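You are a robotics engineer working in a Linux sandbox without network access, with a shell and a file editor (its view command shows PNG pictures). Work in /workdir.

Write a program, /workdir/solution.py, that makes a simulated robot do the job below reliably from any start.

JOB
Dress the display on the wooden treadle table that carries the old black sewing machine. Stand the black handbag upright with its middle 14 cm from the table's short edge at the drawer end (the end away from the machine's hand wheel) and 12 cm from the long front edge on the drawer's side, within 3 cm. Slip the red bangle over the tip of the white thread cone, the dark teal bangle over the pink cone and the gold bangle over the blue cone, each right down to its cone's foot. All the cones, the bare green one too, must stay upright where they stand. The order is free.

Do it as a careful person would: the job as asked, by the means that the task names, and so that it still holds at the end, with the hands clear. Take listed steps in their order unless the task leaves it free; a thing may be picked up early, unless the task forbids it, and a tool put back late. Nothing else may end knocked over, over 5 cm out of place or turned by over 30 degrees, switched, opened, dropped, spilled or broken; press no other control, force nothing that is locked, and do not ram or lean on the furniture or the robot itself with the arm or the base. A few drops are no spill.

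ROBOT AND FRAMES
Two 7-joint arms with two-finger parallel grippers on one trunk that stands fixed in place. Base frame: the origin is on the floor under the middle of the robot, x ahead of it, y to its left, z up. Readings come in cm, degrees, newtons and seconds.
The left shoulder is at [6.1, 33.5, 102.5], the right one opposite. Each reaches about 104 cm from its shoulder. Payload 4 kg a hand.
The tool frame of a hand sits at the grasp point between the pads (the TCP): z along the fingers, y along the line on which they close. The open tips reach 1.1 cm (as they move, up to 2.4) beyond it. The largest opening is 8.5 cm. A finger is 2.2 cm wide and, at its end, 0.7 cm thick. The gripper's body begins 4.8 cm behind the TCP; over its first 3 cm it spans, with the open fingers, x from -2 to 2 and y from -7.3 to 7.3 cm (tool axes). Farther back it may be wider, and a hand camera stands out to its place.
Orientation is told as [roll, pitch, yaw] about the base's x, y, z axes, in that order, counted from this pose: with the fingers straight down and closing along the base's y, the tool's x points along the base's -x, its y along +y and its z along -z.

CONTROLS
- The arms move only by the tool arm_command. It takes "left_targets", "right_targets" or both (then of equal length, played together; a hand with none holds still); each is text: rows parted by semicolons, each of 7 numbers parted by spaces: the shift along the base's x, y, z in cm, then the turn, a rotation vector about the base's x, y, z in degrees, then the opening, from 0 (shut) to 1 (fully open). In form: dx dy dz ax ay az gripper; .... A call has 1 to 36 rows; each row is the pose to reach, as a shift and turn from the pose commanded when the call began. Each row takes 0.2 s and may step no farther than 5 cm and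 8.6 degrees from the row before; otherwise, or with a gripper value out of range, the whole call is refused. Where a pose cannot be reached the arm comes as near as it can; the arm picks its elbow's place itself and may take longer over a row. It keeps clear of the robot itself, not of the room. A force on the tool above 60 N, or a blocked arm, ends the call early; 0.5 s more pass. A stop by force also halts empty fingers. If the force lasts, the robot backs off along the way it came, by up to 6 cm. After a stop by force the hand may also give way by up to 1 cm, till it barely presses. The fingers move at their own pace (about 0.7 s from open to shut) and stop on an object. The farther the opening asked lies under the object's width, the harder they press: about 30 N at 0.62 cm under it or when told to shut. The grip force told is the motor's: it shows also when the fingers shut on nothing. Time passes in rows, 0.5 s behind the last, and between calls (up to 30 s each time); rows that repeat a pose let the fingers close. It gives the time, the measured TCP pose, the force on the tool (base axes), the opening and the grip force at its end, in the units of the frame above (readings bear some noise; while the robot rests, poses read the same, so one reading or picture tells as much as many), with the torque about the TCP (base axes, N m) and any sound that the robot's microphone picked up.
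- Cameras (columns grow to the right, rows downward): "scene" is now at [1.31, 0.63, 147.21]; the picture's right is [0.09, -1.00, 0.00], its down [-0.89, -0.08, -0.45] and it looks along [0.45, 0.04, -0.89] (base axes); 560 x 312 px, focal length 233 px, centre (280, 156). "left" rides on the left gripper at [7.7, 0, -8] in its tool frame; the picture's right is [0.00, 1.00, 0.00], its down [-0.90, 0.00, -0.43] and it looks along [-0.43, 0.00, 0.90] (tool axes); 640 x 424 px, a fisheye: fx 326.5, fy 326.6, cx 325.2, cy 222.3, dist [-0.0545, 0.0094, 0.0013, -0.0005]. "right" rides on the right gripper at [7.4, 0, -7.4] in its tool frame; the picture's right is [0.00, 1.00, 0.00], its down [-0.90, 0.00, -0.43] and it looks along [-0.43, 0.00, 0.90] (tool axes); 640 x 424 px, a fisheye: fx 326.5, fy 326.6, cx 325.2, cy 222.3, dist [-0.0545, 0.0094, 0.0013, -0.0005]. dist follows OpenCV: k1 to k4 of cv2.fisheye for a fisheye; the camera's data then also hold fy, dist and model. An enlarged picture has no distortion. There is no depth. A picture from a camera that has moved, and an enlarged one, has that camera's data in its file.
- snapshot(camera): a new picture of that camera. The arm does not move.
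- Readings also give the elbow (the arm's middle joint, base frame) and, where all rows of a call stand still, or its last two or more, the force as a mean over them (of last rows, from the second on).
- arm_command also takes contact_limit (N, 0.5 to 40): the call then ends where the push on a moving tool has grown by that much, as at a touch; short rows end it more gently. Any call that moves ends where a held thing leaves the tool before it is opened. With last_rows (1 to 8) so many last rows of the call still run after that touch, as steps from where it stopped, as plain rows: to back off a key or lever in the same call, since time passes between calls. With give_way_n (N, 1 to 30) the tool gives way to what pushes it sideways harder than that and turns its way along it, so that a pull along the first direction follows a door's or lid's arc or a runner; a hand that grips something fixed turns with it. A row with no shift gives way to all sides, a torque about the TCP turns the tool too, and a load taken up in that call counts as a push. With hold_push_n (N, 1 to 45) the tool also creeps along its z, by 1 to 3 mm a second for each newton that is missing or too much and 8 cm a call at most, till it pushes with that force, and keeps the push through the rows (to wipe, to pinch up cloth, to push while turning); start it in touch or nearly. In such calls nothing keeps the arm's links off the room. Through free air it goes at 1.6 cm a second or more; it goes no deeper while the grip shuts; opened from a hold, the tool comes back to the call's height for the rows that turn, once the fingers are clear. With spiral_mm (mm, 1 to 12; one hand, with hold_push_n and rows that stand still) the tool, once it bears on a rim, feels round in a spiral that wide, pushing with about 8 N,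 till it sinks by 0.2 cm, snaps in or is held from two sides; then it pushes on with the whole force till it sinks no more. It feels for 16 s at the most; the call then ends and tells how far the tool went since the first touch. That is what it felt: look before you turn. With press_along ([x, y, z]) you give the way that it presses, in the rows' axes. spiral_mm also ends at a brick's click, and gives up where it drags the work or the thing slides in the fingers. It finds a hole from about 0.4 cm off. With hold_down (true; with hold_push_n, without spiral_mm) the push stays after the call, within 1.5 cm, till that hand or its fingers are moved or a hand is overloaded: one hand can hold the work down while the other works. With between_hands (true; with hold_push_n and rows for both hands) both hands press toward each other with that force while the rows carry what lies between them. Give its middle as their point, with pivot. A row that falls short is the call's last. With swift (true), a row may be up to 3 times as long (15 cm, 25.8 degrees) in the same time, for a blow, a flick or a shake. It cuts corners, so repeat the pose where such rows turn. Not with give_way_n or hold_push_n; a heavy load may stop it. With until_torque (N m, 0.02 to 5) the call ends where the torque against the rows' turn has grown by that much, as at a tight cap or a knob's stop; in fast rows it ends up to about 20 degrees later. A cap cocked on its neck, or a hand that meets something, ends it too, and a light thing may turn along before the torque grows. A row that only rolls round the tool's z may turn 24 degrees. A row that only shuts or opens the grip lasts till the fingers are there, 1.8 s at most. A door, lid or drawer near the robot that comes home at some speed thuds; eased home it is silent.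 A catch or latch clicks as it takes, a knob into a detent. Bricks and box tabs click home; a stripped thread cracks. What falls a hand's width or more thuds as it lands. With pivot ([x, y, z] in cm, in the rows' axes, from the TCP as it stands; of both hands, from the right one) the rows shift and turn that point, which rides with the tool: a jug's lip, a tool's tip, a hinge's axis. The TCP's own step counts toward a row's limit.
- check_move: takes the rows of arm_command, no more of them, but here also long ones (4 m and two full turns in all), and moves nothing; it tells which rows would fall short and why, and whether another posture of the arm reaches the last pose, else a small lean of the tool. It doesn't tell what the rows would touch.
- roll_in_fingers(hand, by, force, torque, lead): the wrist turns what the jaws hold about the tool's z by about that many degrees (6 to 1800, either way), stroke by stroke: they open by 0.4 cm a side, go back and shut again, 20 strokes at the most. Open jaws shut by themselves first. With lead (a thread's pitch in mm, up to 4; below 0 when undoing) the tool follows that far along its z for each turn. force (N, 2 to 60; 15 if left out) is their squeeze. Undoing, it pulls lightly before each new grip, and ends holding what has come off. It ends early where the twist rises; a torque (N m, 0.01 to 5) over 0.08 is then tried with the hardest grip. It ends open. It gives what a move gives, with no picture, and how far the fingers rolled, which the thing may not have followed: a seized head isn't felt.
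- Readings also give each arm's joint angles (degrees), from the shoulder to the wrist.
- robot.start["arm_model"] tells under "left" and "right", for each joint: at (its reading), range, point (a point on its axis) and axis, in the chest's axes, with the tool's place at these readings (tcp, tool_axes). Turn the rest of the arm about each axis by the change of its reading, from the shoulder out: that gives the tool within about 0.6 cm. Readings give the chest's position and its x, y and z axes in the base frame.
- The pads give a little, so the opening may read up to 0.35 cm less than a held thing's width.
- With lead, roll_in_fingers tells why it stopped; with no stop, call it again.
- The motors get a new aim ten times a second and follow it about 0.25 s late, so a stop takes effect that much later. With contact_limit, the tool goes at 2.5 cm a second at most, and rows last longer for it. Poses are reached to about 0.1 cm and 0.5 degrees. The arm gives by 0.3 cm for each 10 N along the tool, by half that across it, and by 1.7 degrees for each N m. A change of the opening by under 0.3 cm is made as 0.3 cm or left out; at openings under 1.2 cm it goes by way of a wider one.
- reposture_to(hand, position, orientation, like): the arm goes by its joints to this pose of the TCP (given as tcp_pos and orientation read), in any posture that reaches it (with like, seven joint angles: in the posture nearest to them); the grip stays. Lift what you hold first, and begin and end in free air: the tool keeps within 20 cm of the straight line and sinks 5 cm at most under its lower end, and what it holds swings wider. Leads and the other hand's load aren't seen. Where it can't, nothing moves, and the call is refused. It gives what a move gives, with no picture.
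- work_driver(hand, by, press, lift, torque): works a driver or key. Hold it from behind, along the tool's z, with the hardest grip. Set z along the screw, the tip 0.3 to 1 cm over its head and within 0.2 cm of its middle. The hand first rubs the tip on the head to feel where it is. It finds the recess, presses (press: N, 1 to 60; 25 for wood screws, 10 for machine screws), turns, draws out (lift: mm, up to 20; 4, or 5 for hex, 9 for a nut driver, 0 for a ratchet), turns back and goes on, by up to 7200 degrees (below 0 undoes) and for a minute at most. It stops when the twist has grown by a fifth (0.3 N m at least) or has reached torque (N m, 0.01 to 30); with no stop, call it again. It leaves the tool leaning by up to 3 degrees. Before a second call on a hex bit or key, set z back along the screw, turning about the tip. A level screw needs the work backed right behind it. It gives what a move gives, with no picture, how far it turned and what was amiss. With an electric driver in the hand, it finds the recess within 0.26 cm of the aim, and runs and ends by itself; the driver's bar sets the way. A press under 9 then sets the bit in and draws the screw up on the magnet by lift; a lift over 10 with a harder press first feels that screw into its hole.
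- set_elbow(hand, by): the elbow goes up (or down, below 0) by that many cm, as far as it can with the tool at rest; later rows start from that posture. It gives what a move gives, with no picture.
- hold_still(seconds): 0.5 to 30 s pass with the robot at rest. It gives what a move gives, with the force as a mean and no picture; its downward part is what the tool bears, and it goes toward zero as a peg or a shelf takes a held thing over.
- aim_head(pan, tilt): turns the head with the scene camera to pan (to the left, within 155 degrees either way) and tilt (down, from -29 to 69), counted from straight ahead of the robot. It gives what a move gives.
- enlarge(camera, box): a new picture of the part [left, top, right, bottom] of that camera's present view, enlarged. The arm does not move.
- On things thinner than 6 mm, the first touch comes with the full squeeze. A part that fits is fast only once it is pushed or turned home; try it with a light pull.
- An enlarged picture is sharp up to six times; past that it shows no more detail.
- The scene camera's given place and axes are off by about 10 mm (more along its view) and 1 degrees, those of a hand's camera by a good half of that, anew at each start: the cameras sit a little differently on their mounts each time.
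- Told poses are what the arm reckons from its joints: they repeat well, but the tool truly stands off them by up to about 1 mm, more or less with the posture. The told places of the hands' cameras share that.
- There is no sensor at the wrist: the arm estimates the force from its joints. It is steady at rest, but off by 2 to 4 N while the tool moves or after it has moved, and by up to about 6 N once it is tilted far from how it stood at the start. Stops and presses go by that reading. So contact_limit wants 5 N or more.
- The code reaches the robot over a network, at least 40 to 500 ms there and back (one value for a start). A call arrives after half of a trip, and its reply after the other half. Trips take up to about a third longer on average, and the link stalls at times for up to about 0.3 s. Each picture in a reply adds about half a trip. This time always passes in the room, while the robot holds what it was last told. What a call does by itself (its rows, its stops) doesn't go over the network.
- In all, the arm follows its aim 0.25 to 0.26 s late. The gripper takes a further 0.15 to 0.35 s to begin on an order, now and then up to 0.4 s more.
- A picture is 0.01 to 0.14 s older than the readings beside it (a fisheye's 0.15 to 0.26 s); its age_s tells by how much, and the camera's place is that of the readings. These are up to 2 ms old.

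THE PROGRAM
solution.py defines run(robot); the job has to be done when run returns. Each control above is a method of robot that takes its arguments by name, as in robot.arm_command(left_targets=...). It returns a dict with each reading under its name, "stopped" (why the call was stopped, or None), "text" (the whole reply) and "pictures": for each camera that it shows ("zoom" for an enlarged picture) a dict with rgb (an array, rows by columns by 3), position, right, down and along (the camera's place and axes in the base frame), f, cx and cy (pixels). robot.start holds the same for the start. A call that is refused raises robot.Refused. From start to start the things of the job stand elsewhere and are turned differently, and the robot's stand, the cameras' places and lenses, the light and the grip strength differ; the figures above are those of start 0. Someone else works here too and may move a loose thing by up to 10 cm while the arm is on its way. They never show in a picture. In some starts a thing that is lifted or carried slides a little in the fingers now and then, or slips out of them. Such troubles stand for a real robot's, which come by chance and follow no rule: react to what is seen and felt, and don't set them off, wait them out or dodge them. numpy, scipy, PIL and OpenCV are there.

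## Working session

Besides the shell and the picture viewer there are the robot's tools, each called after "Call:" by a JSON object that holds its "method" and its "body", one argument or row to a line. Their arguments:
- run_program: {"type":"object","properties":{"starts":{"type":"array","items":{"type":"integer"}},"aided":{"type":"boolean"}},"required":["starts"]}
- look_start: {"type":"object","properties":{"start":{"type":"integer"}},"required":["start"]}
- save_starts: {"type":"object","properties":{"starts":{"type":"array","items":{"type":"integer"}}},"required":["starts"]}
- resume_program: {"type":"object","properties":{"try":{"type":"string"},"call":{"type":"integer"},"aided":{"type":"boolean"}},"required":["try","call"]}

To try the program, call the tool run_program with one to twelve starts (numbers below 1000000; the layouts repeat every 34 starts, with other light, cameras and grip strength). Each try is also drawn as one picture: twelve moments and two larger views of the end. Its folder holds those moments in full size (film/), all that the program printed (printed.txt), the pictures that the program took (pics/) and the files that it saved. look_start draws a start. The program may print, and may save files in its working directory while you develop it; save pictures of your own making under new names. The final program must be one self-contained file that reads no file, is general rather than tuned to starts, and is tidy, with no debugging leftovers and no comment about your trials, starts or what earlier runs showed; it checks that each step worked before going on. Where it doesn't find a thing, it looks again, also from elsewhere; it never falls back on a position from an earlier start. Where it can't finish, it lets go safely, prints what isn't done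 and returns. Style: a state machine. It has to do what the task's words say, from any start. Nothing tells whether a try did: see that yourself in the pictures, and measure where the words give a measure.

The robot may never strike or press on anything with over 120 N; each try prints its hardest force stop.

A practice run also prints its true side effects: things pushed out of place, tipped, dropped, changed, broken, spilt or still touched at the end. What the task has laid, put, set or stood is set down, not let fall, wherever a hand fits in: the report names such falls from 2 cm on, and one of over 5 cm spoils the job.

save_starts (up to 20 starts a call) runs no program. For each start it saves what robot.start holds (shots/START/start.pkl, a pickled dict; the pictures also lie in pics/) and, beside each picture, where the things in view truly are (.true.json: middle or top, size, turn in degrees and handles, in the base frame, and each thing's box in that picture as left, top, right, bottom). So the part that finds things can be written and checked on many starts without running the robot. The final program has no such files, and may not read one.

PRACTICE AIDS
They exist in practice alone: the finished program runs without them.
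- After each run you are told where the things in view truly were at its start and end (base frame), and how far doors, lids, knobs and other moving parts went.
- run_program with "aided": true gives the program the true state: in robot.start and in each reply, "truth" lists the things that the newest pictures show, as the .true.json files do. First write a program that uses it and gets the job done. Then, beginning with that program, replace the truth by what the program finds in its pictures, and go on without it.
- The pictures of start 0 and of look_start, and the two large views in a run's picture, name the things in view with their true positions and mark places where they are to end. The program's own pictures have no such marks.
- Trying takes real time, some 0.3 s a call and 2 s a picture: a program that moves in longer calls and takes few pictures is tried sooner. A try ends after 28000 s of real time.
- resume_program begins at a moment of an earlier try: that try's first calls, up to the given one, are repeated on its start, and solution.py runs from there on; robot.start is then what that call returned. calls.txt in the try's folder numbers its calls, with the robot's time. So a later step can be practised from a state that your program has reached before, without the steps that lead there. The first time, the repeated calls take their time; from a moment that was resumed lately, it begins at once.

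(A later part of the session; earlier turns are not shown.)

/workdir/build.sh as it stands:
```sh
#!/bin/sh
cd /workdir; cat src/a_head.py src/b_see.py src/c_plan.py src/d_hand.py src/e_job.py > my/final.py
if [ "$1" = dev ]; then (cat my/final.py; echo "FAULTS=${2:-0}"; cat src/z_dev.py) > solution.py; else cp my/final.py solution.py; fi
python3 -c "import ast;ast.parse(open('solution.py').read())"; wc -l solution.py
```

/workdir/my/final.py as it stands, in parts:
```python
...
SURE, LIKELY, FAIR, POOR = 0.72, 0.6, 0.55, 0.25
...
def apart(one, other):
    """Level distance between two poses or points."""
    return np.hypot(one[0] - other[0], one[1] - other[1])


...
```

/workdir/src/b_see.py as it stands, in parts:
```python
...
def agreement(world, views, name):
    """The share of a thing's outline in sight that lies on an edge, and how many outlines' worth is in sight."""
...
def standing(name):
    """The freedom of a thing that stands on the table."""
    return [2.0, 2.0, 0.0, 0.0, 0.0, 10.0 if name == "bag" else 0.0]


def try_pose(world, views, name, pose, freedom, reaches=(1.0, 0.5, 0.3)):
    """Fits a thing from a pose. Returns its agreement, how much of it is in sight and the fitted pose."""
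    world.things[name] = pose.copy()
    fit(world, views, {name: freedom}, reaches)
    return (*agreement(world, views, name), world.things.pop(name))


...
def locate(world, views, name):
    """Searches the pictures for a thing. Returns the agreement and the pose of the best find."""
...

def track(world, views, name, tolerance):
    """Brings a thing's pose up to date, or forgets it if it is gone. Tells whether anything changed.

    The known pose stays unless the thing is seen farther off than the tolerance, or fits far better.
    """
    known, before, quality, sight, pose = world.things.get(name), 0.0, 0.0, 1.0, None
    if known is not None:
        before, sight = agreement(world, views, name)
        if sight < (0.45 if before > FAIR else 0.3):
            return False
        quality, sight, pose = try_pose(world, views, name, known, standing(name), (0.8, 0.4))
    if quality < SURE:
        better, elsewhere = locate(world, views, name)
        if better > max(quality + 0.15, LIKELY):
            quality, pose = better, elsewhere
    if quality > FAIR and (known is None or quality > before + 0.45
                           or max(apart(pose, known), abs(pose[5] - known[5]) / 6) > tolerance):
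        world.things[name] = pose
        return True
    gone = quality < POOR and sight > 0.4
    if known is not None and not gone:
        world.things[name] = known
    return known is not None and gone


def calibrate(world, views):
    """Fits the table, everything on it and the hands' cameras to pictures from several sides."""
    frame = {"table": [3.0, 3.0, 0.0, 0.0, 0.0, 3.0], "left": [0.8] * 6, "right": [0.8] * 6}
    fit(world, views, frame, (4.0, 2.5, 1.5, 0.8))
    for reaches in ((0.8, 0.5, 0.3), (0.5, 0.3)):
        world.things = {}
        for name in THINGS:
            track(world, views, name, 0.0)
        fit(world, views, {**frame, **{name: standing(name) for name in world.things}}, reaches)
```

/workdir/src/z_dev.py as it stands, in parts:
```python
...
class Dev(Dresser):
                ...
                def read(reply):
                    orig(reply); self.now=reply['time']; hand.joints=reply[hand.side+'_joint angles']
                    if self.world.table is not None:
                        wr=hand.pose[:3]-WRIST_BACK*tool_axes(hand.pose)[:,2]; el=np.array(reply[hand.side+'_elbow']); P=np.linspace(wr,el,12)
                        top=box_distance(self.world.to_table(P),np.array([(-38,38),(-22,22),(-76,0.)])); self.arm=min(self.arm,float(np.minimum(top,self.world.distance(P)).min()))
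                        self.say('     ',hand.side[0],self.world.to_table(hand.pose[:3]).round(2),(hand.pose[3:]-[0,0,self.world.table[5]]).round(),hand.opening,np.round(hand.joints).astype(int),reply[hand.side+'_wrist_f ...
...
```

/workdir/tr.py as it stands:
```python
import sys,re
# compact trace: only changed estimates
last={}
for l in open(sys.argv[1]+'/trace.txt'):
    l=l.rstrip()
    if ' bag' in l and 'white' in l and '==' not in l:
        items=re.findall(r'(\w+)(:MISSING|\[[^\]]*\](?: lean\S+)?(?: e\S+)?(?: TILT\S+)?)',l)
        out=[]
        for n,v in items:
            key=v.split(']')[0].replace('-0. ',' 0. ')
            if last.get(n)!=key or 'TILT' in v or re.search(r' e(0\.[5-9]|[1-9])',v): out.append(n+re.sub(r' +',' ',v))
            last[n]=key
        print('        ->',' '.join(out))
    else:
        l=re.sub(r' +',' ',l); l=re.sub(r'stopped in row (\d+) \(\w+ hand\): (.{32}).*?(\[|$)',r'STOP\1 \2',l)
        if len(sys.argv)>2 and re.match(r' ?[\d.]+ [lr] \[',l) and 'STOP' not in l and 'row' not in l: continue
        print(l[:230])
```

Call:
{"method": "run_program", "body": {
  "starts": [108,112,113,114,117,118,120,121,122,123,124,126],
  "aided": true
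}}

```text
start 108: the program ran to its end; ended at 197 s after 98 calls; force stops 0; side effects: none; picture: runs/017_start108/film.png
truly, at the start (base frame, cm): quilted handbag middle [40.9, 10.2, 83.7], turned -68.0 degrees; treadle table top top [55.5, 8.5, 76.0], turned -70.0 degrees; bangle middle [43.2, -9.2, 76.9], turned -90.0 degrees; thread cone middle [54.9, -2.0, 81.7], turned -157.0 degrees; bangle middle [46.4, -18.1, 76.9], turned -90.0 degrees; thread cone middle [58.6, -14.9, 81.7], turned 117.0 degrees; bangle middle [51.1, -28.2, 76.9], turned -170.0 degrees; thread cone middle [61.3, -23.9, 81.7], turned -90.0 degrees; thread cone middle [30.0, 31.8, 81.7], turned 75.0 degrees
truly, at the end (base frame, cm): quilted handbag middle [37.6, 27.4, 83.7], turned -113.0 degrees; treadle table top top [55.5, 8.5, 76.0], turned -70.0 degrees; bangle middle [54.8, -2.0, 79.1], turned -85.0 degrees; thread cone middle [54.8, -2.1, 81.7], turned -157.0 degrees; bangle middle [58.4, -15.0, 79.2], turned -176.0 degrees; thread cone middle [58.4, -15.0, 81.7], turned 117.0 degrees; bangle middle [61.2, -23.9, 79.0], turned -151.0 degrees; thread cone middle [61.2, -23.9, 81.7], turned -90.0 degrees; thread cone middle [30.0, 31.8, 81.7], turned 75.0 degrees; old sewing machine hand wheel middle [73.9, -8.4, 89.2], turned to -0.0 degrees (shut 0.0, open 360.0)
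truly, parts that move: treadle table drawer slides from 0 (shut) to 225 (open) mm: 0 at the start, 0 to 0 on the way, 0 at the end; old sewing machine hand wheel turns from 0 (shut) to 360 (open) degrees: -0 at the start, -0 to -0 on the way, -0 at the end; treadle table flywheel turns from 0 (shut) to 360 (open) degrees: -0 at the start, -0 to -0 on the way, -0 at the end
The display is dressed.
time 197.1 attempts [1, 1, 1, 2] cpu 28 forearm 22.2

start 112: the program ran to its end; ended at 218 s after 93 calls; force stops 0; side effects: none; picture: runs/017_start112/film.png
truly, at the start (base frame, cm): quilted handbag middle [47.6, 10.2, 83.7], turned -68.0 degrees; treadle table top top [60.5, 8.5, 76.0], turned -70.0 degrees; bangle middle [51.1, -9.0, 76.9], turned -176.0 degrees; thread cone middle [60.8, -5.7, 81.7], turned -174.0 degrees; bangle middle [53.2, -18.1, 76.9], turned -90.0 degrees; thread cone middle [63.3, -13.9, 81.7], turned -90.0 degrees; bangle middle [56.4, -27.1, 76.9], turned -90.0 degrees; thread cone middle [68.0, -23.9, 81.7], turned -90.0 degrees; thread cone middle [57.7, 36.6, 81.7], turned 127.0 degrees; old sewing machine hand wheel middle [78.9, -8.4, 89.2], turned to -0.0 degrees (shut 0.0, open 360.0)
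truly, at the end (base frame, cm): quilted handbag middle [42.8, 27.5, 83.7], turned -68.0 degrees; treadle table top top [60.5, 8.5, 76.0], turned -70.0 degrees; bangle middle [60.8, -5.5, 79.2], turned 134.0 degrees; thread cone middle [60.8, -5.5, 81.7], turned -174.0 degrees; bangle middle [63.3, -13.9, 79.1], turned -130.0 degrees; thread cone middle [63.3, -13.9, 81.7], turned -90.0 degrees; bangle middle [68.1, -23.9, 79.1], turned -85.0 degrees; thread cone middle [68.1, -23.9, 81.7], turned -90.0 degrees; thread cone middle [57.7, 36.6, 81.7], turned 127.0 degrees; old sewing machine hand wheel middle [78.9, -8.4, 89.2], turned to -0.0 degrees (shut 0.0, open 360.0)
truly, parts that move: old sewing machine hand wheel turns from 0 (shut) to 360 (open) degrees: -0 at the start, -0 to -0 on the way, -0 at the end; treadle table drawer slides from 0 (shut) to 225 (open) mm: 0 at the start, 0 to 0 on the way, 0 at the end; treadle table flywheel turns from 0 (shut) to 360 (open) degrees: -0 at the start, -0 to -0 on the way, -0 at the end
The display is dressed.
time 217.8 attempts [1, 1, 1, 1] cpu 26 forearm 12.3

start 113: the program ran to its end; ended at 225 s after 143 calls; force stops 0; side effects: none; picture: runs/017_start113/film.png
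truly, at the start (base frame, cm): quilted handbag middle [45.5, 10.2, 83.7], turned -68.0 degrees; treadle table top top [60.5, 8.5, 76.0], turned -70.0 degrees; bangle middle [47.8, -9.2, 76.9], turned -90.0 degrees; thread cone middle [58.4, -3.2, 81.7], turned -90.0 degrees; bangle middle [51.1, -18.1, 76.9], turned -90.0 degrees; thread cone middle [62.7, -12.3, 81.7], turned -99.0 degrees; bangle middle [54.3, -27.0, 76.9], turned -90.0 degrees; thread cone middle [68.3, -21.3, 81.7], turned 180.0 degrees; thread cone middle [51.5, 32.0, 81.7], turned 48.0 degrees
truly, at the end (base frame, cm): quilted handbag middle [42.7, 27.5, 83.7], turned -68.0 degrees; treadle table top top [60.5, 8.5, 76.0], turned -70.0 degrees; bangle middle [58.4, -3.2, 79.1], turned -131.0 degrees; thread cone middle [58.4, -3.2, 81.7], turned -90.0 degrees; bangle middle [62.8, -12.5, 79.2], turned -136.0 degrees; thread cone middle [62.8, -12.5, 81.7], turned -99.0 degrees; bangle middle [68.4, -21.3, 79.2], turned -85.0 degrees; thread cone middle [68.4, -21.3, 81.7], turned -180.0 degrees; thread cone middle [51.5, 32.0, 81.7], turned 48.0 degrees; old sewing machine hand wheel middle [78.9, -8.4, 89.2], turned to -0.0 degrees (shut 0.0, open 360.0)
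truly, parts that move: treadle table drawer slides from 0 (shut) to 225 (open) mm: 0 at the start, 0 to 0 on the way, 0 at the end; old sewing machine hand wheel turns from 0 (shut) to 360 (open) degrees: -0 at the start, -0 to -0 on the way, -0 at the end; treadle table flywheel turns from 0 (shut) to 360 (open) degrees: -0 at the start, -0 to -0 on the way, -0 at the end
The display is dressed.
time 225.4 attempts [1, 2, 2, 1] cpu 28 forearm 22.2

start 114: the program ran to its end; ended at 213 s after 100 calls; force stops 0; side effects: none; picture: runs/017_start114/film.png
truly, at the start (base frame, cm): quilted handbag middle [47.4, 10.2, 83.7], turned -68.0 degrees; treadle table top top [60.5, 8.5, 76.0], turned -70.0 degrees; bangle middle [49.9, -10.7, 76.9], turned -90.0 degrees; thread cone middle [60.5, -4.7, 81.7], turned -90.0 degrees; bangle middle [53.2, -19.6, 76.9], turned -90.0 degrees; thread cone middle [63.3, -15.4, 81.7], turned -90.0 degrees; bangle middle [56.4, -28.6, 76.9], turned -90.0 degrees; thread cone middle [68.0, -25.4, 81.7], turned -90.0 degrees; thread cone middle [58.2, 40.5, 81.7], turned 28.0 degrees
truly, at the end (base frame, cm): quilted handbag middle [42.9, 27.3, 83.7], turned -68.0 degrees; treadle table top top [60.5, 8.5, 76.0], turned -70.0 degrees; bangle middle [60.4, -4.7, 79.2], turned -100.0 degrees; thread cone middle [60.4, -4.7, 81.7], turned -90.0 degrees; bangle middle [63.3, -15.4, 79.0], turned -45.0 degrees; thread cone middle [63.3, -15.4, 81.7], turned -90.0 degrees; bangle middle [68.1, -25.4, 79.1], turned -80.0 degrees; thread cone middle [68.1, -25.4, 81.7], turned -90.0 degrees; thread cone middle [58.2, 40.5, 81.7], turned 28.0 degrees; old sewing machine hand wheel middle [78.9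, -8.4, 89.2], turned to -0.0 degrees (shut 0.0, open 360.0)
truly, parts that move: treadle table drawer slides from 0 (shut) to 225 (open) mm: 0 at the start, 0 to 0 on the way, 0 at the end; old sewing machine hand wheel turns from 0 (shut) to 360 (open) degrees: -0 at the start, -0 to -0 on the way, -0 at the end; treadle table flywheel turns from 0 (shut) to 360 (open) degrees: -0 at the start, -0 to -0 on the way, -0 at the end
The display is dressed.
time 213.0 attempts [1, 1, 2, 1] cpu 27 forearm 22.1

start 117: the program ran to its end; ended at 217 s after 103 calls; force stops 0; side effects: none; picture: runs/017_start117/film.png
truly, at the start (base frame, cm): quilted handbag middle [41.4, 16.0, 83.7], turned -68.0 degrees; treadle table top top [55.5, 13.5, 76.0], turned -70.0 degrees; bangle middle [42.9, -4.2, 76.9], turned -90.0 degrees; thread cone middle [53.5, 1.8, 81.7], turned -90.0 degrees; bangle middle [46.2, -13.1, 76.9], turned -90.0 degrees; thread cone middle [56.3, -8.9, 81.7], turned -90.0 degrees; bangle middle [51.4, -22.2, 76.9], turned 172.0 degrees; thread cone middle [62.2, -20.0, 81.7], turned -105.0 degrees; thread cone middle [49.8, 37.0, 81.7], turned 127.0 degrees
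truly, at the end (base frame, cm): quilted handbag middle [37.9, 32.4, 83.7], turned -68.0 degrees; treadle table top top [55.5, 13.5, 76.0], turned -70.0 degrees; bangle middle [53.5, 1.7, 79.0], turned -90.0 degrees; thread cone middle [53.5, 1.7, 81.7], turned -90.0 degrees; bangle middle [56.3, -9.0, 79.0], turned -150.0 degrees; thread cone middle [56.3, -9.0, 81.7], turned -90.0 degrees; bangle middle [62.3, -20.1, 79.1], turned 147.0 degrees; thread cone middle [62.3, -20.1, 81.7], turned -105.0 degrees; thread cone middle [49.8, 37.0, 81.7], turned 127.0 degrees; old sewing machine hand wheel middle [73.9, -3.4, 89.2], turned to -0.0 degrees (shut 0.0, open 360.0)
truly, parts that move: treadle table drawer slides from 0 (shut) to 225 (open) mm: 0 at the start, 0 to 0 on the way, 0 at the end; old sewing machine hand wheel turns from 0 (shut) to 360 (open) degrees: -0 at the start, -0 to -0 on the way, -0 at the end; treadle table flywheel turns from 0 (shut) to 360 (open) degrees: -0 at the start, -0 to -0 on the way, -0 at the end
red, reach ring: no grip is in reach
The display is dressed.
time 216.7 attempts [1, 2, 1, 1] cpu 26 forearm 22.3

start 118: the program ran to its end; ended at 206 s after 104 calls; force stops 0; side effects: none; picture: runs/017_start118/film.png
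truly, at the start (base frame, cm): quilted handbag middle [52.0, 6.3, 83.7], turned -68.0 degrees; bangle middle [54.9, -10.8, 76.9], turned -90.0 degrees; thread cone middle [67.3, -2.4, 81.7], turned -162.0 degrees; bangle middle [58.2, -19.7, 76.9], turned -90.0 degrees; thread cone middle [71.4, -14.9, 81.7], turned -107.0 degrees; bangle middle [61.4, -28.6, 76.9], turned -90.0 degrees; thread cone middle [73.0, -25.4, 81.7], turned -90.0 degrees; thread cone middle [62.9, 36.9, 81.7], turned 111.0 degrees
truly, at the end (base frame, cm): quilted handbag middle [47.8, 27.5, 83.7], turned -68.0 degrees; treadle table top top [65.5, 8.5, 76.0], turned -70.0 degrees; bangle middle [67.2, -2.5, 79.1], turned -91.0 degrees; thread cone middle [67.2, -2.5, 81.7], turned -163.0 degrees; bangle middle [71.5, -15.0, 79.2], turned -55.0 degrees; thread cone middle [71.5, -14.9, 81.7], turned -106.0 degrees; bangle middle [73.2, -25.5, 79.0], turned -90.0 degrees; thread cone middle [73.2, -25.5, 81.7], turned -90.0 degrees; thread cone middle [62.9, 36.9, 81.7], turned 111.0 degrees; old sewing machine hand wheel middle [83.9, -8.4, 89.2], turned to -0.0 degrees (shut 0.0, open 360.0)
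truly, parts that move: treadle table drawer slides from 0 (shut) to 225 (open) mm: 0 at the start, 0 to 0 on the way, 0 at the end; old sewing machine hand wheel turns from 0 (shut) to 360 (open) degrees: -0 at the start, -0 to -0 on the way, -0 at the end; treadle table flywheel turns from 0 (shut) to 360 (open) degrees: -0 at the start, -0 to -0 on the way, -0 at the end
The display is dressed.
time 206.2 attempts [1, 2, 1, 2] cpu 26 forearm 21.9

start 120: the program ran to its end; ended at 175 s after 91 calls; force stops 0; side effects: none; picture: runs/017_start120/film.png
truly, at the start (base frame, cm): quilted handbag middle [46.2, 10.7, 83.7], turned -68.0 degrees; treadle table top top [60.5, 8.5, 76.0], turned -70.0 degrees; bangle middle [48.9, -8.9, 76.9], turned -103.0 degrees; thread cone middle [62.5, -3.2, 81.7], turned -90.0 degrees; bangle middle [55.1, -18.1, 76.9], turned -90.0 degrees; thread cone middle [65.3, -13.9, 81.7], turned -90.0 degrees; bangle middle [58.4, -27.0, 76.9], turned -90.0 degrees; thread cone middle [68.5, -24.7, 81.7], turned -179.0 degrees; thread cone middle [59.8, 28.1, 81.7], turned 6.0 degrees
truly, at the end (base frame, cm): quilted handbag middle [42.7, 27.5, 83.7], turned -68.0 degrees; treadle table top top [60.5, 8.5, 76.0], turned -70.0 degrees; bangle middle [62.4, -3.3, 79.2], turned -98.0 degrees; thread cone middle [62.4, -3.3, 81.7], turned -90.0 degrees; bangle middle [65.3, -14.0, 79.1], turned -56.0 degrees; thread cone middle [65.3, -14.0, 81.7], turned -90.0 degrees; bangle middle [68.7, -24.8, 79.1], turned -91.0 degrees; thread cone middle [68.7, -24.8, 81.7], turned -180.0 degrees; thread cone middle [59.8, 28.1, 81.7], turned 6.0 degrees; old sewing machine hand wheel middle [78.9, -8.4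, 89.2], turned to -0.0 degrees (shut 0.0, open 360.0)
truly, parts that move: treadle table drawer slides from 0 (shut) to 225 (open) mm: 0 at the start, 0 to 0 on the way, 0 at the end; old sewing machine hand wheel turns from 0 (shut) to 360 (open) degrees: -0 at the start, -0 to -0 on the way, -0 at the end; treadle table flywheel turns from 0 (shut) to 360 (open) degrees: -0 at the start, -0 to -0 on the way, -0 at the end
The display is dressed.
time 174.6 attempts [1, 1, 1, 1] cpu 24 forearm 22.1

start 121: the program ran to its end; ended at 184 s after 103 calls; force stops 0; side effects: none; picture: runs/017_start121/film.png
truly, at the start (base frame, cm): quilted handbag middle [45.6, 15.2, 83.7], turned -68.0 degrees; treadle table top top [60.5, 13.5, 76.0], turned -70.0 degrees; bangle middle [47.9, -4.2, 76.9], turned -90.0 degrees; thread cone middle [58.5, 1.8, 81.7], turned -90.0 degrees; bangle middle [51.1, -13.1, 76.9], turned -90.0 degrees; thread cone middle [60.6, -9.9, 81.7], turned -7.0 degrees; bangle middle [54.4, -22.0, 76.9], turned -90.0 degrees; thread cone middle [65.9, -20.0, 81.7], turned 162.0 degrees; thread cone middle [52.0, 44.1, 81.7], turned -124.0 degrees
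truly, at the end (base frame, cm): quilted handbag middle [42.9, 32.6, 83.7], turned -68.0 degrees; treadle table top top [60.5, 13.5, 76.0], turned -70.0 degrees; bangle middle [58.5, 1.8, 79.1], turned -102.0 degrees; thread cone middle [58.5, 1.9, 81.7], turned -90.0 degrees; bangle middle [60.7, -10.0, 79.2], turned -150.0 degrees; thread cone middle [60.7, -10.0, 81.7], turned -7.0 degrees; bangle middle [65.9, -20.2, 79.0], turned -94.0 degrees; thread cone middle [65.9, -20.2, 81.7], turned 162.0 degrees; thread cone middle [52.0, 44.1, 81.7], turned -124.0 degrees; old sewing machine hand wheel middle [78.9, -3.4, 89.2], turned to -0.0 degrees (shut 0.0, open 360.0)
truly, parts that move: treadle table drawer slides from 0 (shut) to 225 (open) mm: 0 at the start, 0 to 0 on the way, 0 at the end; old sewing machine hand wheel turns from 0 (shut) to 360 (open) degrees: -0 at the start, -0 to -0 on the way, -0 at the end; treadle table flywheel turns from 0 (shut) to 360 (open) degrees: -0 at the start, -0 to -0 on the way, -0 at the end
The display is dressed.
time 184.2 attempts [1, 2, 1, 2] cpu 24 forearm 21.9

start 122: the program ran to its end; ended at 194 s after 92 calls; force stops 0; side effects: none; picture: runs/017_start122/film.png
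truly, at the start (base frame, cm): quilted handbag middle [46.3, 5.2, 83.7], turned -68.0 degrees; treadle table top top [60.5, 3.5, 76.0], turned -70.0 degrees; bangle middle [49.7, -13.6, 76.9], turned -117.0 degrees; thread cone middle [63.2, -9.4, 81.7], turned 28.0 degrees; bangle middle [54.2, -23.1, 76.9], turned -90.0 degrees; thread cone middle [65.2, -20.3, 81.7], turned -102.0 degrees; bangle middle [57.4, -32.0, 76.9], turned -90.0 degrees; thread cone middle [69.1, -28.9, 81.7], turned -90.0 degrees; thread cone middle [59.3, 29.5, 81.7], turned 153.0 degrees; treadle table drawer middle [44.1, 25.8, 68.4], slid to 0.0 (shut 0.0, open 22.5); old sewing machine hand wheel middle [78.9, -13.4, 89.2], turned to -0.0 degrees (shut 0.0, open 360.0)
truly, at the end (base frame, cm): quilted handbag middle [42.8, 22.6, 83.7], turned -68.0 degrees; treadle table top top [60.5, 3.5, 76.0], turned -70.0 degrees; bangle middle [63.2, -9.4, 79.0], turned -106.0 degrees; thread cone middle [63.2, -9.4, 81.7], turned 28.0 degrees; bangle middle [65.3, -20.3, 79.1], turned -54.0 degrees; thread cone middle [65.3, -20.3, 81.7], turned -101.0 degrees; bangle middle [69.2, -29.0, 79.0], turned -45.0 degrees; thread cone middle [69.2, -29.0, 81.7], turned -90.0 degrees; thread cone middle [59.3, 29.5, 81.7], turned 153.0 degrees; old sewing machine hand wheel middle [78.9, -13.4, 89.2], turned to -0.0 degrees (shut 0.0, open 360.0)
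truly, parts that move: treadle table drawer slides from 0 (shut) to 225 (open) mm: 0 at the start, 0 to 0 on the way, 0 at the end; old sewing machine hand wheel turns from 0 (shut) to 360 (open) degrees: -0 at the start, -0 to -0 on the way, -0 at the end; treadle table flywheel turns from 0 (shut) to 360 (open) degrees: -0 at the start, -0 to -0 on the way, -0 at the end
The display is dressed.
time 194.1 attempts [1, 1, 1, 1] cpu 27 forearm 22.3

start 123: the program ran to its end; ended at 189 s after 92 calls; force stops 0; side effects: none; picture: runs/017_start123/film.png
truly, at the start (base frame, cm): quilted handbag middle [47.6, 8.5, 83.7], turned -68.0 degrees; treadle table top top [60.5, 8.5, 76.0], turned -70.0 degrees; bangle middle [49.9, -10.9, 76.9], turned -90.0 degrees; thread cone middle [60.5, -4.9, 81.7], turned -90.0 degrees; bangle middle [53.2, -19.8, 76.9], turned -90.0 degrees; thread cone middle [64.2, -14.4, 81.7], turned -68.0 degrees; bangle middle [56.4, -28.7, 76.9], turned -90.0 degrees; thread cone middle [66.6, -24.0, 81.7], turned -86.0 degrees; thread cone middle [48.1, 33.7, 81.7], turned -174.0 degrees; treadle table drawer middle [44.1, 30.8, 68.4], slid to 0.0 (shut 0.0, open 22.5); old sewing machine hand wheel middle [78.9, -8.4, 89.2], turned to -0.0 degrees (shut 0.0, open 360.0)
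truly, at the end (base frame, cm): quilted handbag middle [42.2, 27.3, 83.7], turned -48.0 degrees; treadle table top top [60.5, 8.5, 76.0], turned -70.0 degrees; bangle middle [60.5, -4.9, 79.0], turned -105.0 degrees; thread cone middle [60.5, -4.9, 81.7], turned -90.0 degrees; bangle middle [64.3, -14.4, 79.1], turned -40.0 degrees; thread cone middle [64.2, -14.4, 81.7], turned -68.0 degrees; bangle middle [66.7, -24.0, 79.1], turned -60.0 degrees; thread cone middle [66.7, -24.0, 81.7], turned -86.0 degrees; thread cone middle [48.1, 33.7, 81.7], turned -174.0 degrees; old sewing machine hand wheel middle [78.9, -8.4, 89.2], turned to -0.0 degrees (shut 0.0, open 360.0)
truly, parts that move: treadle table drawer slides from 0 (shut) to 225 (open) mm: 0 at the start, 0 to 0 on the way, 0 at the end; old sewing machine hand wheel turns from 0 (shut) to 360 (open) degrees: -0 at the start, -0 to -0 on the way, -0 at the end; treadle table flywheel turns from 0 (shut) to 360 (open) degrees: -0 at the start, -0 to -0 on the way, -0 at the end
The display is dressed.
time 188.8 attempts [1, 1, 1, 1] cpu 24 forearm 21.7

start 124: the program ran to its end; ended at 180 s after 92 calls; force stops 0; side effects: none; picture: runs/017_start124/film.png
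truly, at the start (base frame, cm): quilted handbag middle [52.6, 15.2, 83.7], turned -68.0 degrees; bangle middle [54.9, -4.2, 76.9], turned -90.0 degrees; thread cone middle [65.5, 1.8, 81.7], turned -90.0 degrees; bangle middle [58.2, -13.1, 76.9], turned -90.0 degrees; thread cone middle [69.4, -9.2, 81.7], turned 14.0 degrees; bangle middle [61.4, -22.1, 76.9], turned -90.0 degrees; thread cone middle [71.5, -19.4, 81.7], turned -50.0 degrees; thread cone middle [42.8, 37.3, 81.7], turned -28.0 degrees
truly, at the end (base frame, cm): quilted handbag middle [49.0, 31.4, 83.7], turned -133.0 degrees; treadle table top top [65.5, 13.5, 76.0], turned -70.0 degrees; bangle middle [65.5, 1.8, 79.0], turned -91.0 degrees; thread cone middle [65.5, 1.7, 81.7], turned -90.0 degrees; bangle middle [69.3, -9.3, 79.3], turned -51.0 degrees; thread cone middle [69.4, -9.3, 81.7], turned 14.0 degrees; bangle middle [71.6, -19.4, 79.1], turned -67.0 degrees; thread cone middle [71.6, -19.3, 81.7], turned -50.0 degrees; thread cone middle [42.8, 37.3, 81.7], turned -28.0 degrees; old sewing machine hand wheel middle [83.9, -3.4, 89.2], turned to -0.0 degrees (shut 0.0, open 360.0)
truly, parts that move: treadle table drawer slides from 0 (shut) to 225 (open) mm: 0 at the start, 0 to 0 on the way, 0 at the end; old sewing machine hand wheel turns from 0 (shut) to 360 (open) degrees: -0 at the start, -0 to -0 on the way, -0 at the end; treadle table flywheel turns from 0 (shut) to 360 (open) degrees: -0 at the start, -0 to -0 on the way, -0 at the end
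The display is dressed.
time 180.2 attempts [1, 1, 1, 1] cpu 23 forearm 21.7

start 126: the program ran to its end; ended at 192 s after 98 calls; force stops 0; side effects: none; picture: runs/017_start126/film.png
truly, at the start (base frame, cm): quilted handbag middle [47.6, 5.2, 83.7], turned -68.0 degrees; treadle table top top [60.5, 3.5, 76.0], turned -70.0 degrees; bangle middle [52.0, -14.5, 76.9], turned 1.0 degrees; thread cone middle [60.5, -8.2, 81.7], turned -90.0 degrees; bangle middle [53.2, -23.1, 76.9], turned -90.0 degrees; thread cone middle [63.3, -18.9, 81.7], turned -90.0 degrees; bangle middle [56.4, -32.1, 76.9], turned -90.0 degrees; thread cone middle [66.4, -30.2, 81.7], turned -156.0 degrees; thread cone middle [51.5, 27.9, 81.7], turned -3.0 degrees; old sewing machine hand wheel middle [78.9, -13.4, 89.2], turned to -0.0 degrees (shut 0.0, open 360.0)
truly, at the end (base frame, cm): quilted handbag middle [42.8, 22.5, 83.7], turned -68.0 degrees; treadle table top top [60.5, 3.5, 76.0], turned -70.0 degrees; bangle middle [60.3, -8.1, 79.1], turned 11.0 degrees; thread cone middle [60.2, -8.1, 81.7], turned -91.0 degrees; bangle middle [63.3, -18.6, 79.0], turned -150.0 degrees; thread cone middle [63.3, -18.6, 81.7], turned -90.0 degrees; bangle middle [66.4, -30.2, 79.2], turned -90.0 degrees; thread cone middle [66.4, -30.2, 81.7], turned -156.0 degrees; thread cone middle [51.5, 27.9, 81.7], turned -3.0 degrees; old sewing machine hand wheel middle [78.9, -13.4, 89.2], turned to -0.0 degrees (shut 0.0, open 360.0)
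truly, parts that move: old sewing machine hand wheel turns from 0 (shut) to 360 (open) degrees: -0 at the start, -0 to -0 on the way, -0 at the end; treadle table drawer slides from 0 (shut) to 225 (open) mm: 0 at the start, 0 to 0 on the way, 0 at the end; treadle table flywheel turns from 0 (shut) to 360 (open) degrees: -0 at the start, -0 to -0 on the way, -0 at the end
The display is dressed.
time 192.1 attempts [1, 1, 1, 2] cpu 25 forearm 22.2
```

```bash
cd /workdir && for s in 108 114 118 121 126; do echo START $s; python3 tr.py runs/017_start$s x | grep -v "^ *-> $" | cut -c1-190 | grep -B2 "CHANGED" | grep -v "^--\|== "; done; echo START 113; python3 tr.py runs/017_start113 x | grep -v "picture\|^ *-> $" | cut -c1-170 | sed -n '14,52p'; echo START 117;  python3 tr.py runs/017_start117 | grep -B3 -A8 '!!' | cut -c1-170
```

```text
START 108
 92.9 picture 11
        -> red[15.7 -8.6 -0. ] e0.11/-0.0 teal[ 22. -17.3 13.5] e0.08/-0.1
 92.9 CHANGED
 112.9 picture 14
        -> pink[23.1 -5.1 0. ] e0.13/0.1 teal[23.1 -5.1 2.2] e0.16/-0.1
 112.9 CHANGED
 150.8 picture 22
        -> teal[23.1 -4.8 2.2] e0.15/-0.1 gold[ 33.1 -16.4 0. ] e0.19/-0.0
 150.8 CHANGED
START 114
 88.1 picture 10
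        -> red[ 8.2 -12.3 -0. ] e0.20/-0.0
 88.1 CHANGED
START 118
 120.7 picture 16
        -> red[ 14.5 -16.4 -0. ] e0.15/-0.0 teal[24.2 -1.9 2.2] e0.43/-0.1
 120.7 CHANGED
 151.0 picture 22
        -> red[10.8 -2. 2.1] e0.06/-0.1 teal[24.4 -2.2 2.2] e0.36/-0.1
 151.0 CHANGED
 160.1 picture 24
        -> teal[24. -2.2 2.2] e0.19/-0.1 gold[ 33.4 -16.5 -0. ] e0.13/-0.0
 160.1 CHANGED
START 121
 86.9 picture 11
        -> red[ 7.2 -14.2 -0. ] e0.25/0.0 teal[ 21.7 -17.8 13.4] e0.13/-0.3
 86.9 CHANGED
 109.8 picture 16
        -> white[10.1 -6.2 0. ] e0.54/0.1 red[ 7.1 -14.3 -0. ] e0.40/-0.0
 109.8 CHANGED
 127.3 picture 21
        -> white[10.1 -5.9 0. ] e0.30/0.1 red[10. -6.2 13.6] e0.25/-0.3
 127.3 CHANGED
 136.3 picture 22
        -> red[10.1 -5.8 1.8] e0.32/-0.4 teal[21.9 -8. 2.2] e0.51/-0.1
 136.3 CHANGED
 144.3 picture 24
        -> teal[21.9 -7.6 2.2] e0.38/-0.1 gold[ 31.1 -17.7 -0. ] e0.37/-0.0
 144.3 CHANGED
START 126
 148.3 picture 22
        -> blue[33.8 -5.9 0. ] e0.20/0.0 gold[ 32.1 -16. -0. ] e0.13/-0.0
 148.3 CHANGED
START 113
 73.3 == choose bag
 76.6 == reach_ring teal
        -> teal[ 21.7 -17.9 -0. ] e0.14/0.0
        -> blue[30.7 -2.4 -0. ] e0.32/0.1 teal[ 21.7 -17.8 -0. ] e0.05/0.0
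 82.7 CHANGED
 82.7 == withdraw teal
 85.9 == choose teal
 85.9 == reach_ring teal
 93.2 == lift_ring teal
        -> teal[ 21.7 -17.7 13.6] e0.06/-0.0
 98.6 == carry_ring teal
        -> blue[30.7 -2.7 -0. ] e0.12/0.1 teal[20.4 -4.8 13.6] e0.01/0.0
 102.0 CHANGED
 102.0 == thread_ring teal
 111.4 r [20.4 -5.49 4.39] [ 0. 48. -80.] 6.91 [146 -98 88 123 138 71 -63] [-0.4, -0.9, 1.1] STOP8 the force on the tool changed by
        -> teal[20.3 -4.9 2.3] e0.11/-0.0
 111.4 == let_go teal
 114.0 == withdraw teal
        -> teal[20.5 -4.9 2.1] e0.08/-0.1
 116.5 == choose teal
 116.5 == reach_ring gold
        -> gold[ 31.2 -17.9 -0. ] e0.11/-0.0
 124.4 == lift_ring gold
        -> gold[ 31.2 -17.8 13.6] e0.08/-0.1
 129.9 == carry_ring gold
        -> gold[30.8 -2.7 13.5] e0.08/-0.1
 133.7 == thread_ring gold
 142.7 r [30.79 -3.13 4.51] [ 0. 48. -70.] 6.89 [ 132 -101 83 109 116 55 -23] [-0.2, 0.8, 1.0] STOP7 the force on the tool changed by
        -> gold[30.6 -2.7 2.3] e0.11/-0.0
 142.7 == let_go gold
 145.1 == withdraw gold
        -> gold[30.7 -2.7 2.1] e0.14/-0.1
 147.5 == choose gold
 147.5 == reach_ring red
 156.8 == lift_ring red
        -> red[ 12.3 -18. 13.1] e0.12/0.0
 162.4 == carry_ring red
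        -> red[10.3 -5.8 12.9] e0.01/-0.1
 166.3 == lay_ring_aside red
START 117
 116.3 == reach_ring red
 123.9 r [ 41.99 -18.03 31.98] [ -0. 35. -90.] 8.16 [ -75 37 -103 108 -133 -50 160] [-0.1, 0.6, 1.7]
 132.3 r [ 42.01 -18.02 32.02] [ -0. 35. -90.] 8.16 [-39 3 -30 109 -25 40 45] [1.2, 0.3, 0.2]
 132.3 !! Trouble('no grip is in reach')
 132.3 == let_go red
 132.3 == withdraw red
 133.7 r [ 41.99 -18.01 32. ] [ -0. 35. -90.] 8.16 [-39 3 -30 109 -25 40 45] [1.3, 0.2, 0.1]
 133.7 picture 15
        -> red[ 12.1 -17.7 0. ] e0.08/-0.0
 133.7 == choose red
 133.7 == reach_ring red
 140.5 r [ 12.05 -18.21 16.11] [ 1. 48. -99.] 8.16 [ 32 27 -37 133 103 53 -142] [-1.2, -0.4, 1.7]
```

```bash
cd /workdir && python3 - <<'E'
p='src/b_see.py'; s=open(p).read()
old=s[s.index('def track('):s.index('def calibrate(')]
new='''def track(world, views, name, tolerance):
    """Brings a thing's pose up to date, or forgets it if it is gone. Tells whether anything changed.

    The known pose stays unless the thing is seen farther from it than the tolerance.
    """
    known, quality, sight, pose = world.things.get(name), 0.0, 1.0, None
    if known is not None:
        quality, sight = agreement(world, views, name)
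        if sight < (0.45 if quality > FAIR else 0.3):
            return False
        quality, sight, pose = try_pose(world, views, name, known, standing(name), (0.8, 0.4))
    if quality < SURE:
        better, elsewhere = locate(world, views, name)
        if better > max(quality + 0.15, LIKELY):
            quality, pose = better, elsewhere
    if quality > FAIR and (known is None or max(apart(pose, known), abs(pose[5] - known[5]) / 6) > tolerance):
        world.things[name] = pose
        return True
    gone = quality < POOR and sight > 0.4
    if known is not None and not gone:
        world.things[name] = known
    return known is not None and gone


'''
s=s.replace(old,new); open(p,'w').write(s)
E
./build.sh dev 0
for d in runs/017_* runs/016_*; do python3 - $d <<'E'
import sys,re
L=open(sys.argv[1]+'/trace.txt').read().split('\n')
i=[k for k,l in enumerate(L) if 'errors' in l][0]
e=[float(x) for x in re.findall(r' e(\d+\.\d+)/',L[i-1])]
print(sys.argv[1][5:],e,re.sub(r' +',' ',L[i].split('errors')[1].replace('array',''))[:105], 'MISSING' in L[i-1] or 'lean' in L[i-1] or '')
E
done; python3 tr.py runs/017_start121 x | grep -e '->' | grep -v "^ *-> $" | cut -c1-150 | sed -n '2,22p'
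```

```text
1150 solution.py
017_start108 [0.11, 0.2, 0.16, 0.12, 0.12, 0.17, 0.17, 0.16]  {'left': ([ 0.04, -0.29, -0.41, -0.27, 0.53, -0.06]), 'right': ([ 0.03, -0.06, -0.37, -0.06, 0.04, 0.15] 
017_start112 [0.14, 0.08, 0.16, 0.22, 0.07, 0.11, 0.09, 0.2]  {'left': ([ 0.21, 0.11, 0.66, -0.03, -0.09, -0.27]), 'right': ([-0.08, 0.23, -0.88, 0.42, 0.21, -0.46])} 
017_start113 [0.08, 0.09, 0.13, 0.17, 0.13, 0.15, 0.16, 0.15]  {'left': ([ 0.3 , 0.51, -0.5 , 0.06, -0.02, -0.21]), 'right': ([-0.19, -0.32, 0.14, -0.47, -0.38, -0.25] 
017_start114 [0.14, 0.06, 0.11, 0.18, 0.27, 0.11, 0.14, 0.13]  {'left': ([ 0.24, -0.19, 0.81, 0.08, -0.23, -0.41]), 'right': ([-0.42, 0.5 , -0.01, -0.04, 0.27, 0.58])} 
017_start117 [0.06, 0.02, 0.03, 0.12, 0.06, 0.02, 0.03, 0.02]  {'left': ([ 0.55, -0.15, 1.67, -0.27, -0.25, 0.45]), 'right': ([-0.1 , 0.6 , -0.27, -0.01, 0.55, -0.61]) 
017_start118 [0.13, 0.08, 0.17, 0.29, 0.11, 0.14, 0.18, 0.2]  {'left': ([ 0.33, -0.19, -1.11, -0.36, -0.12, -0.76]), 'right': ([-0.43, 0.29, 0.02, -0.34, 0.16, 0.01]) 
017_start120 [0.11, 0.08, 0.11, 0.22, 0.12, 0.15, 0.16, 0.14]  {'left': ([-0.49, 0.52, 0.36, -0.45, 0.15, -0.05]), 'right': ([-0.4 , -0.11, 0.05, -0.21, -0.06, -0.33]) 
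017_start121 [0.16, 0.07, 0.14, 0.19, 0.3, 0.13, 0.16, 0.21]  {'left': ([-0.56, -0.05, 0.54, 0.08, -0.77, 0.47]), 'right': ([-0.08, -0.33, -0.19, 0.38, -0.34, -0.11]) 
017_start122 [0.17, 0.08, 0.04, 0.08, 0.32, 0.1, 0.04, 0.04]  {'left': ([-0.34, 0.3 , -0.34, -0.09, 0.16, 0.16]), 'right': ([ 0.21, 0.01, -0.03, 0.2 , -0.19, -0.24])} 
017_start123 [0.15, 0.11, 0.15, 0.19, 0.13, 0.14, 0.16, 0.18]  {'left': ([-0.25, 0.07, 0.15, 0.03, 0.15, -0.52]), 'right': ([-0.51, 0.08, -0.69, 0.2 , -0.4 , 0.55])} t 
017_start124 [0.08, 0.06, 0.06, 0.1, 0.11, 0.04, 0.03, 0.11]  {'left': ([-0.01, -0.15, 0.17, -0.43, -0.16, -0.01]), 'right': ([ 0.58, -0.32, -1.29, 0.52, -0.04, -0.07 
017_start126 [0.15, 0.07, 0.15, 0.18, 0.06, 0.11, 0.09, 0.21]  {'left': ([ 0.66, 0.09, 0.25, -0.35, -0.3 , -0.38]), 'right': ([-0.06, -0.6 , -0.12, -0.09, 0.23, -0.4 ] 
016_start2 [0.07, 0.01, 0.05, 0.14, 0.1, 0.01, 0.06, 0.06]  {'left': ([ 0.41, -0.02, -0.38, 0.26, -0.29, -0.33]), 'right': ([ 0.23, 0.36, 0.48, -0.28, -0.04, -0.45] 
016_start3 [0.13, 0.08, 0.06, 0.04, 0.2, 0.13, 0.13, 0.16]  {'left': ([ 0.57, -0.17, 0.28, -0.43, 0.03, 0.48]), 'right': ([ 0.42, 0.54, -0.58, 0.31, 0.24, 0.76])} t 
016_start4 [0.09, 0.14, 0.13, 0.06, 0.14, 0.17, 0.16, 0.21]  {'left': ([ 0.07, -0.18, -1.21, -0.39, 0.05, 0.07]), 'right': ([ 0.04, -0.5 , -0.94, 0.2 , 0.28, 0.92])} 
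016_start5 [0.08, 0.1, 0.11, 0.12, 0.05, 0.1, 0.1, 0.12]  {'left': ([-0.46, 0.48, 1.11, -0.19, 0.05, -0.22]), 'right': ([ 0.19, 0.14, 0.38, -0.14, 0.09, 0.41])} t 
        -> bag[ -6.7 -13.2 0. ] e0.19/0.1
        -> bag[-24. -9.9 0. ] e0.21/0.1
        -> teal[ 21.8 -17.9 -0. ] e0.25/-0.0
        -> red[ 7.2 -14.2 -0. ] e0.25/0.0 teal[ 21.7 -17.8 13.4] e0.13/-0.3
        -> teal[22. -7.8 13.6] e0.24/-0.2
        -> teal[22. -7.8 2. ] e0.29/-0.3
        -> teal[21.9 -7.7 2.2] e0.33/-0.1
        -> red[ 7.1 -14.2 -0. ] e0.30/0.0
        -> white[10.1 -6.2 0. ] e0.54/0.1 red[ 7.1 -14.3 -0. ] e0.40/-0.0
        -> white[10.1 -6.2 0. ] e0.54/0.1 red[ 7.1 -14.2 -0. ] e0.27/-0.0
        -> white[10.1 -6.2 0. ] e0.54/0.1
        -> white[10.1 -6.2 0. ] e0.54/0.1 red[ 7.1 -14.3 -0. ] e0.39/-0.0
        -> white[10.1 -6.2 0. ] e0.54/0.1 red[ 7.1 -14.2 13.3] e0.30/-0.3
        -> white[10.1 -5.9 0. ] e0.30/0.1 red[10. -6.2 13.6] e0.25/-0.3
        -> red[10.1 -5.8 1.8] e0.32/-0.4 teal[21.9 -8. 2.2] e0.51/-0.1
        -> red[10. -5.8 2.2] e0.37/-0.0 teal[21.9 -8. 2.2] e0.51/-0.1
        -> teal[21.9 -7.6 2.2] e0.38/-0.1 gold[ 31.1 -17.7 -0. ] e0.37/-0.0
        -> gold[ 31.1 -17.8 -0. ] e0.37/-0.0
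        -> gold[ 31.2 -17.8 12.9] e0.24/-0.3
        -> gold[33.3 -6.4 13.5] e0.27/-0.4
        -> gold[33.3 -6.2 2.4] e0.31/0.3
```

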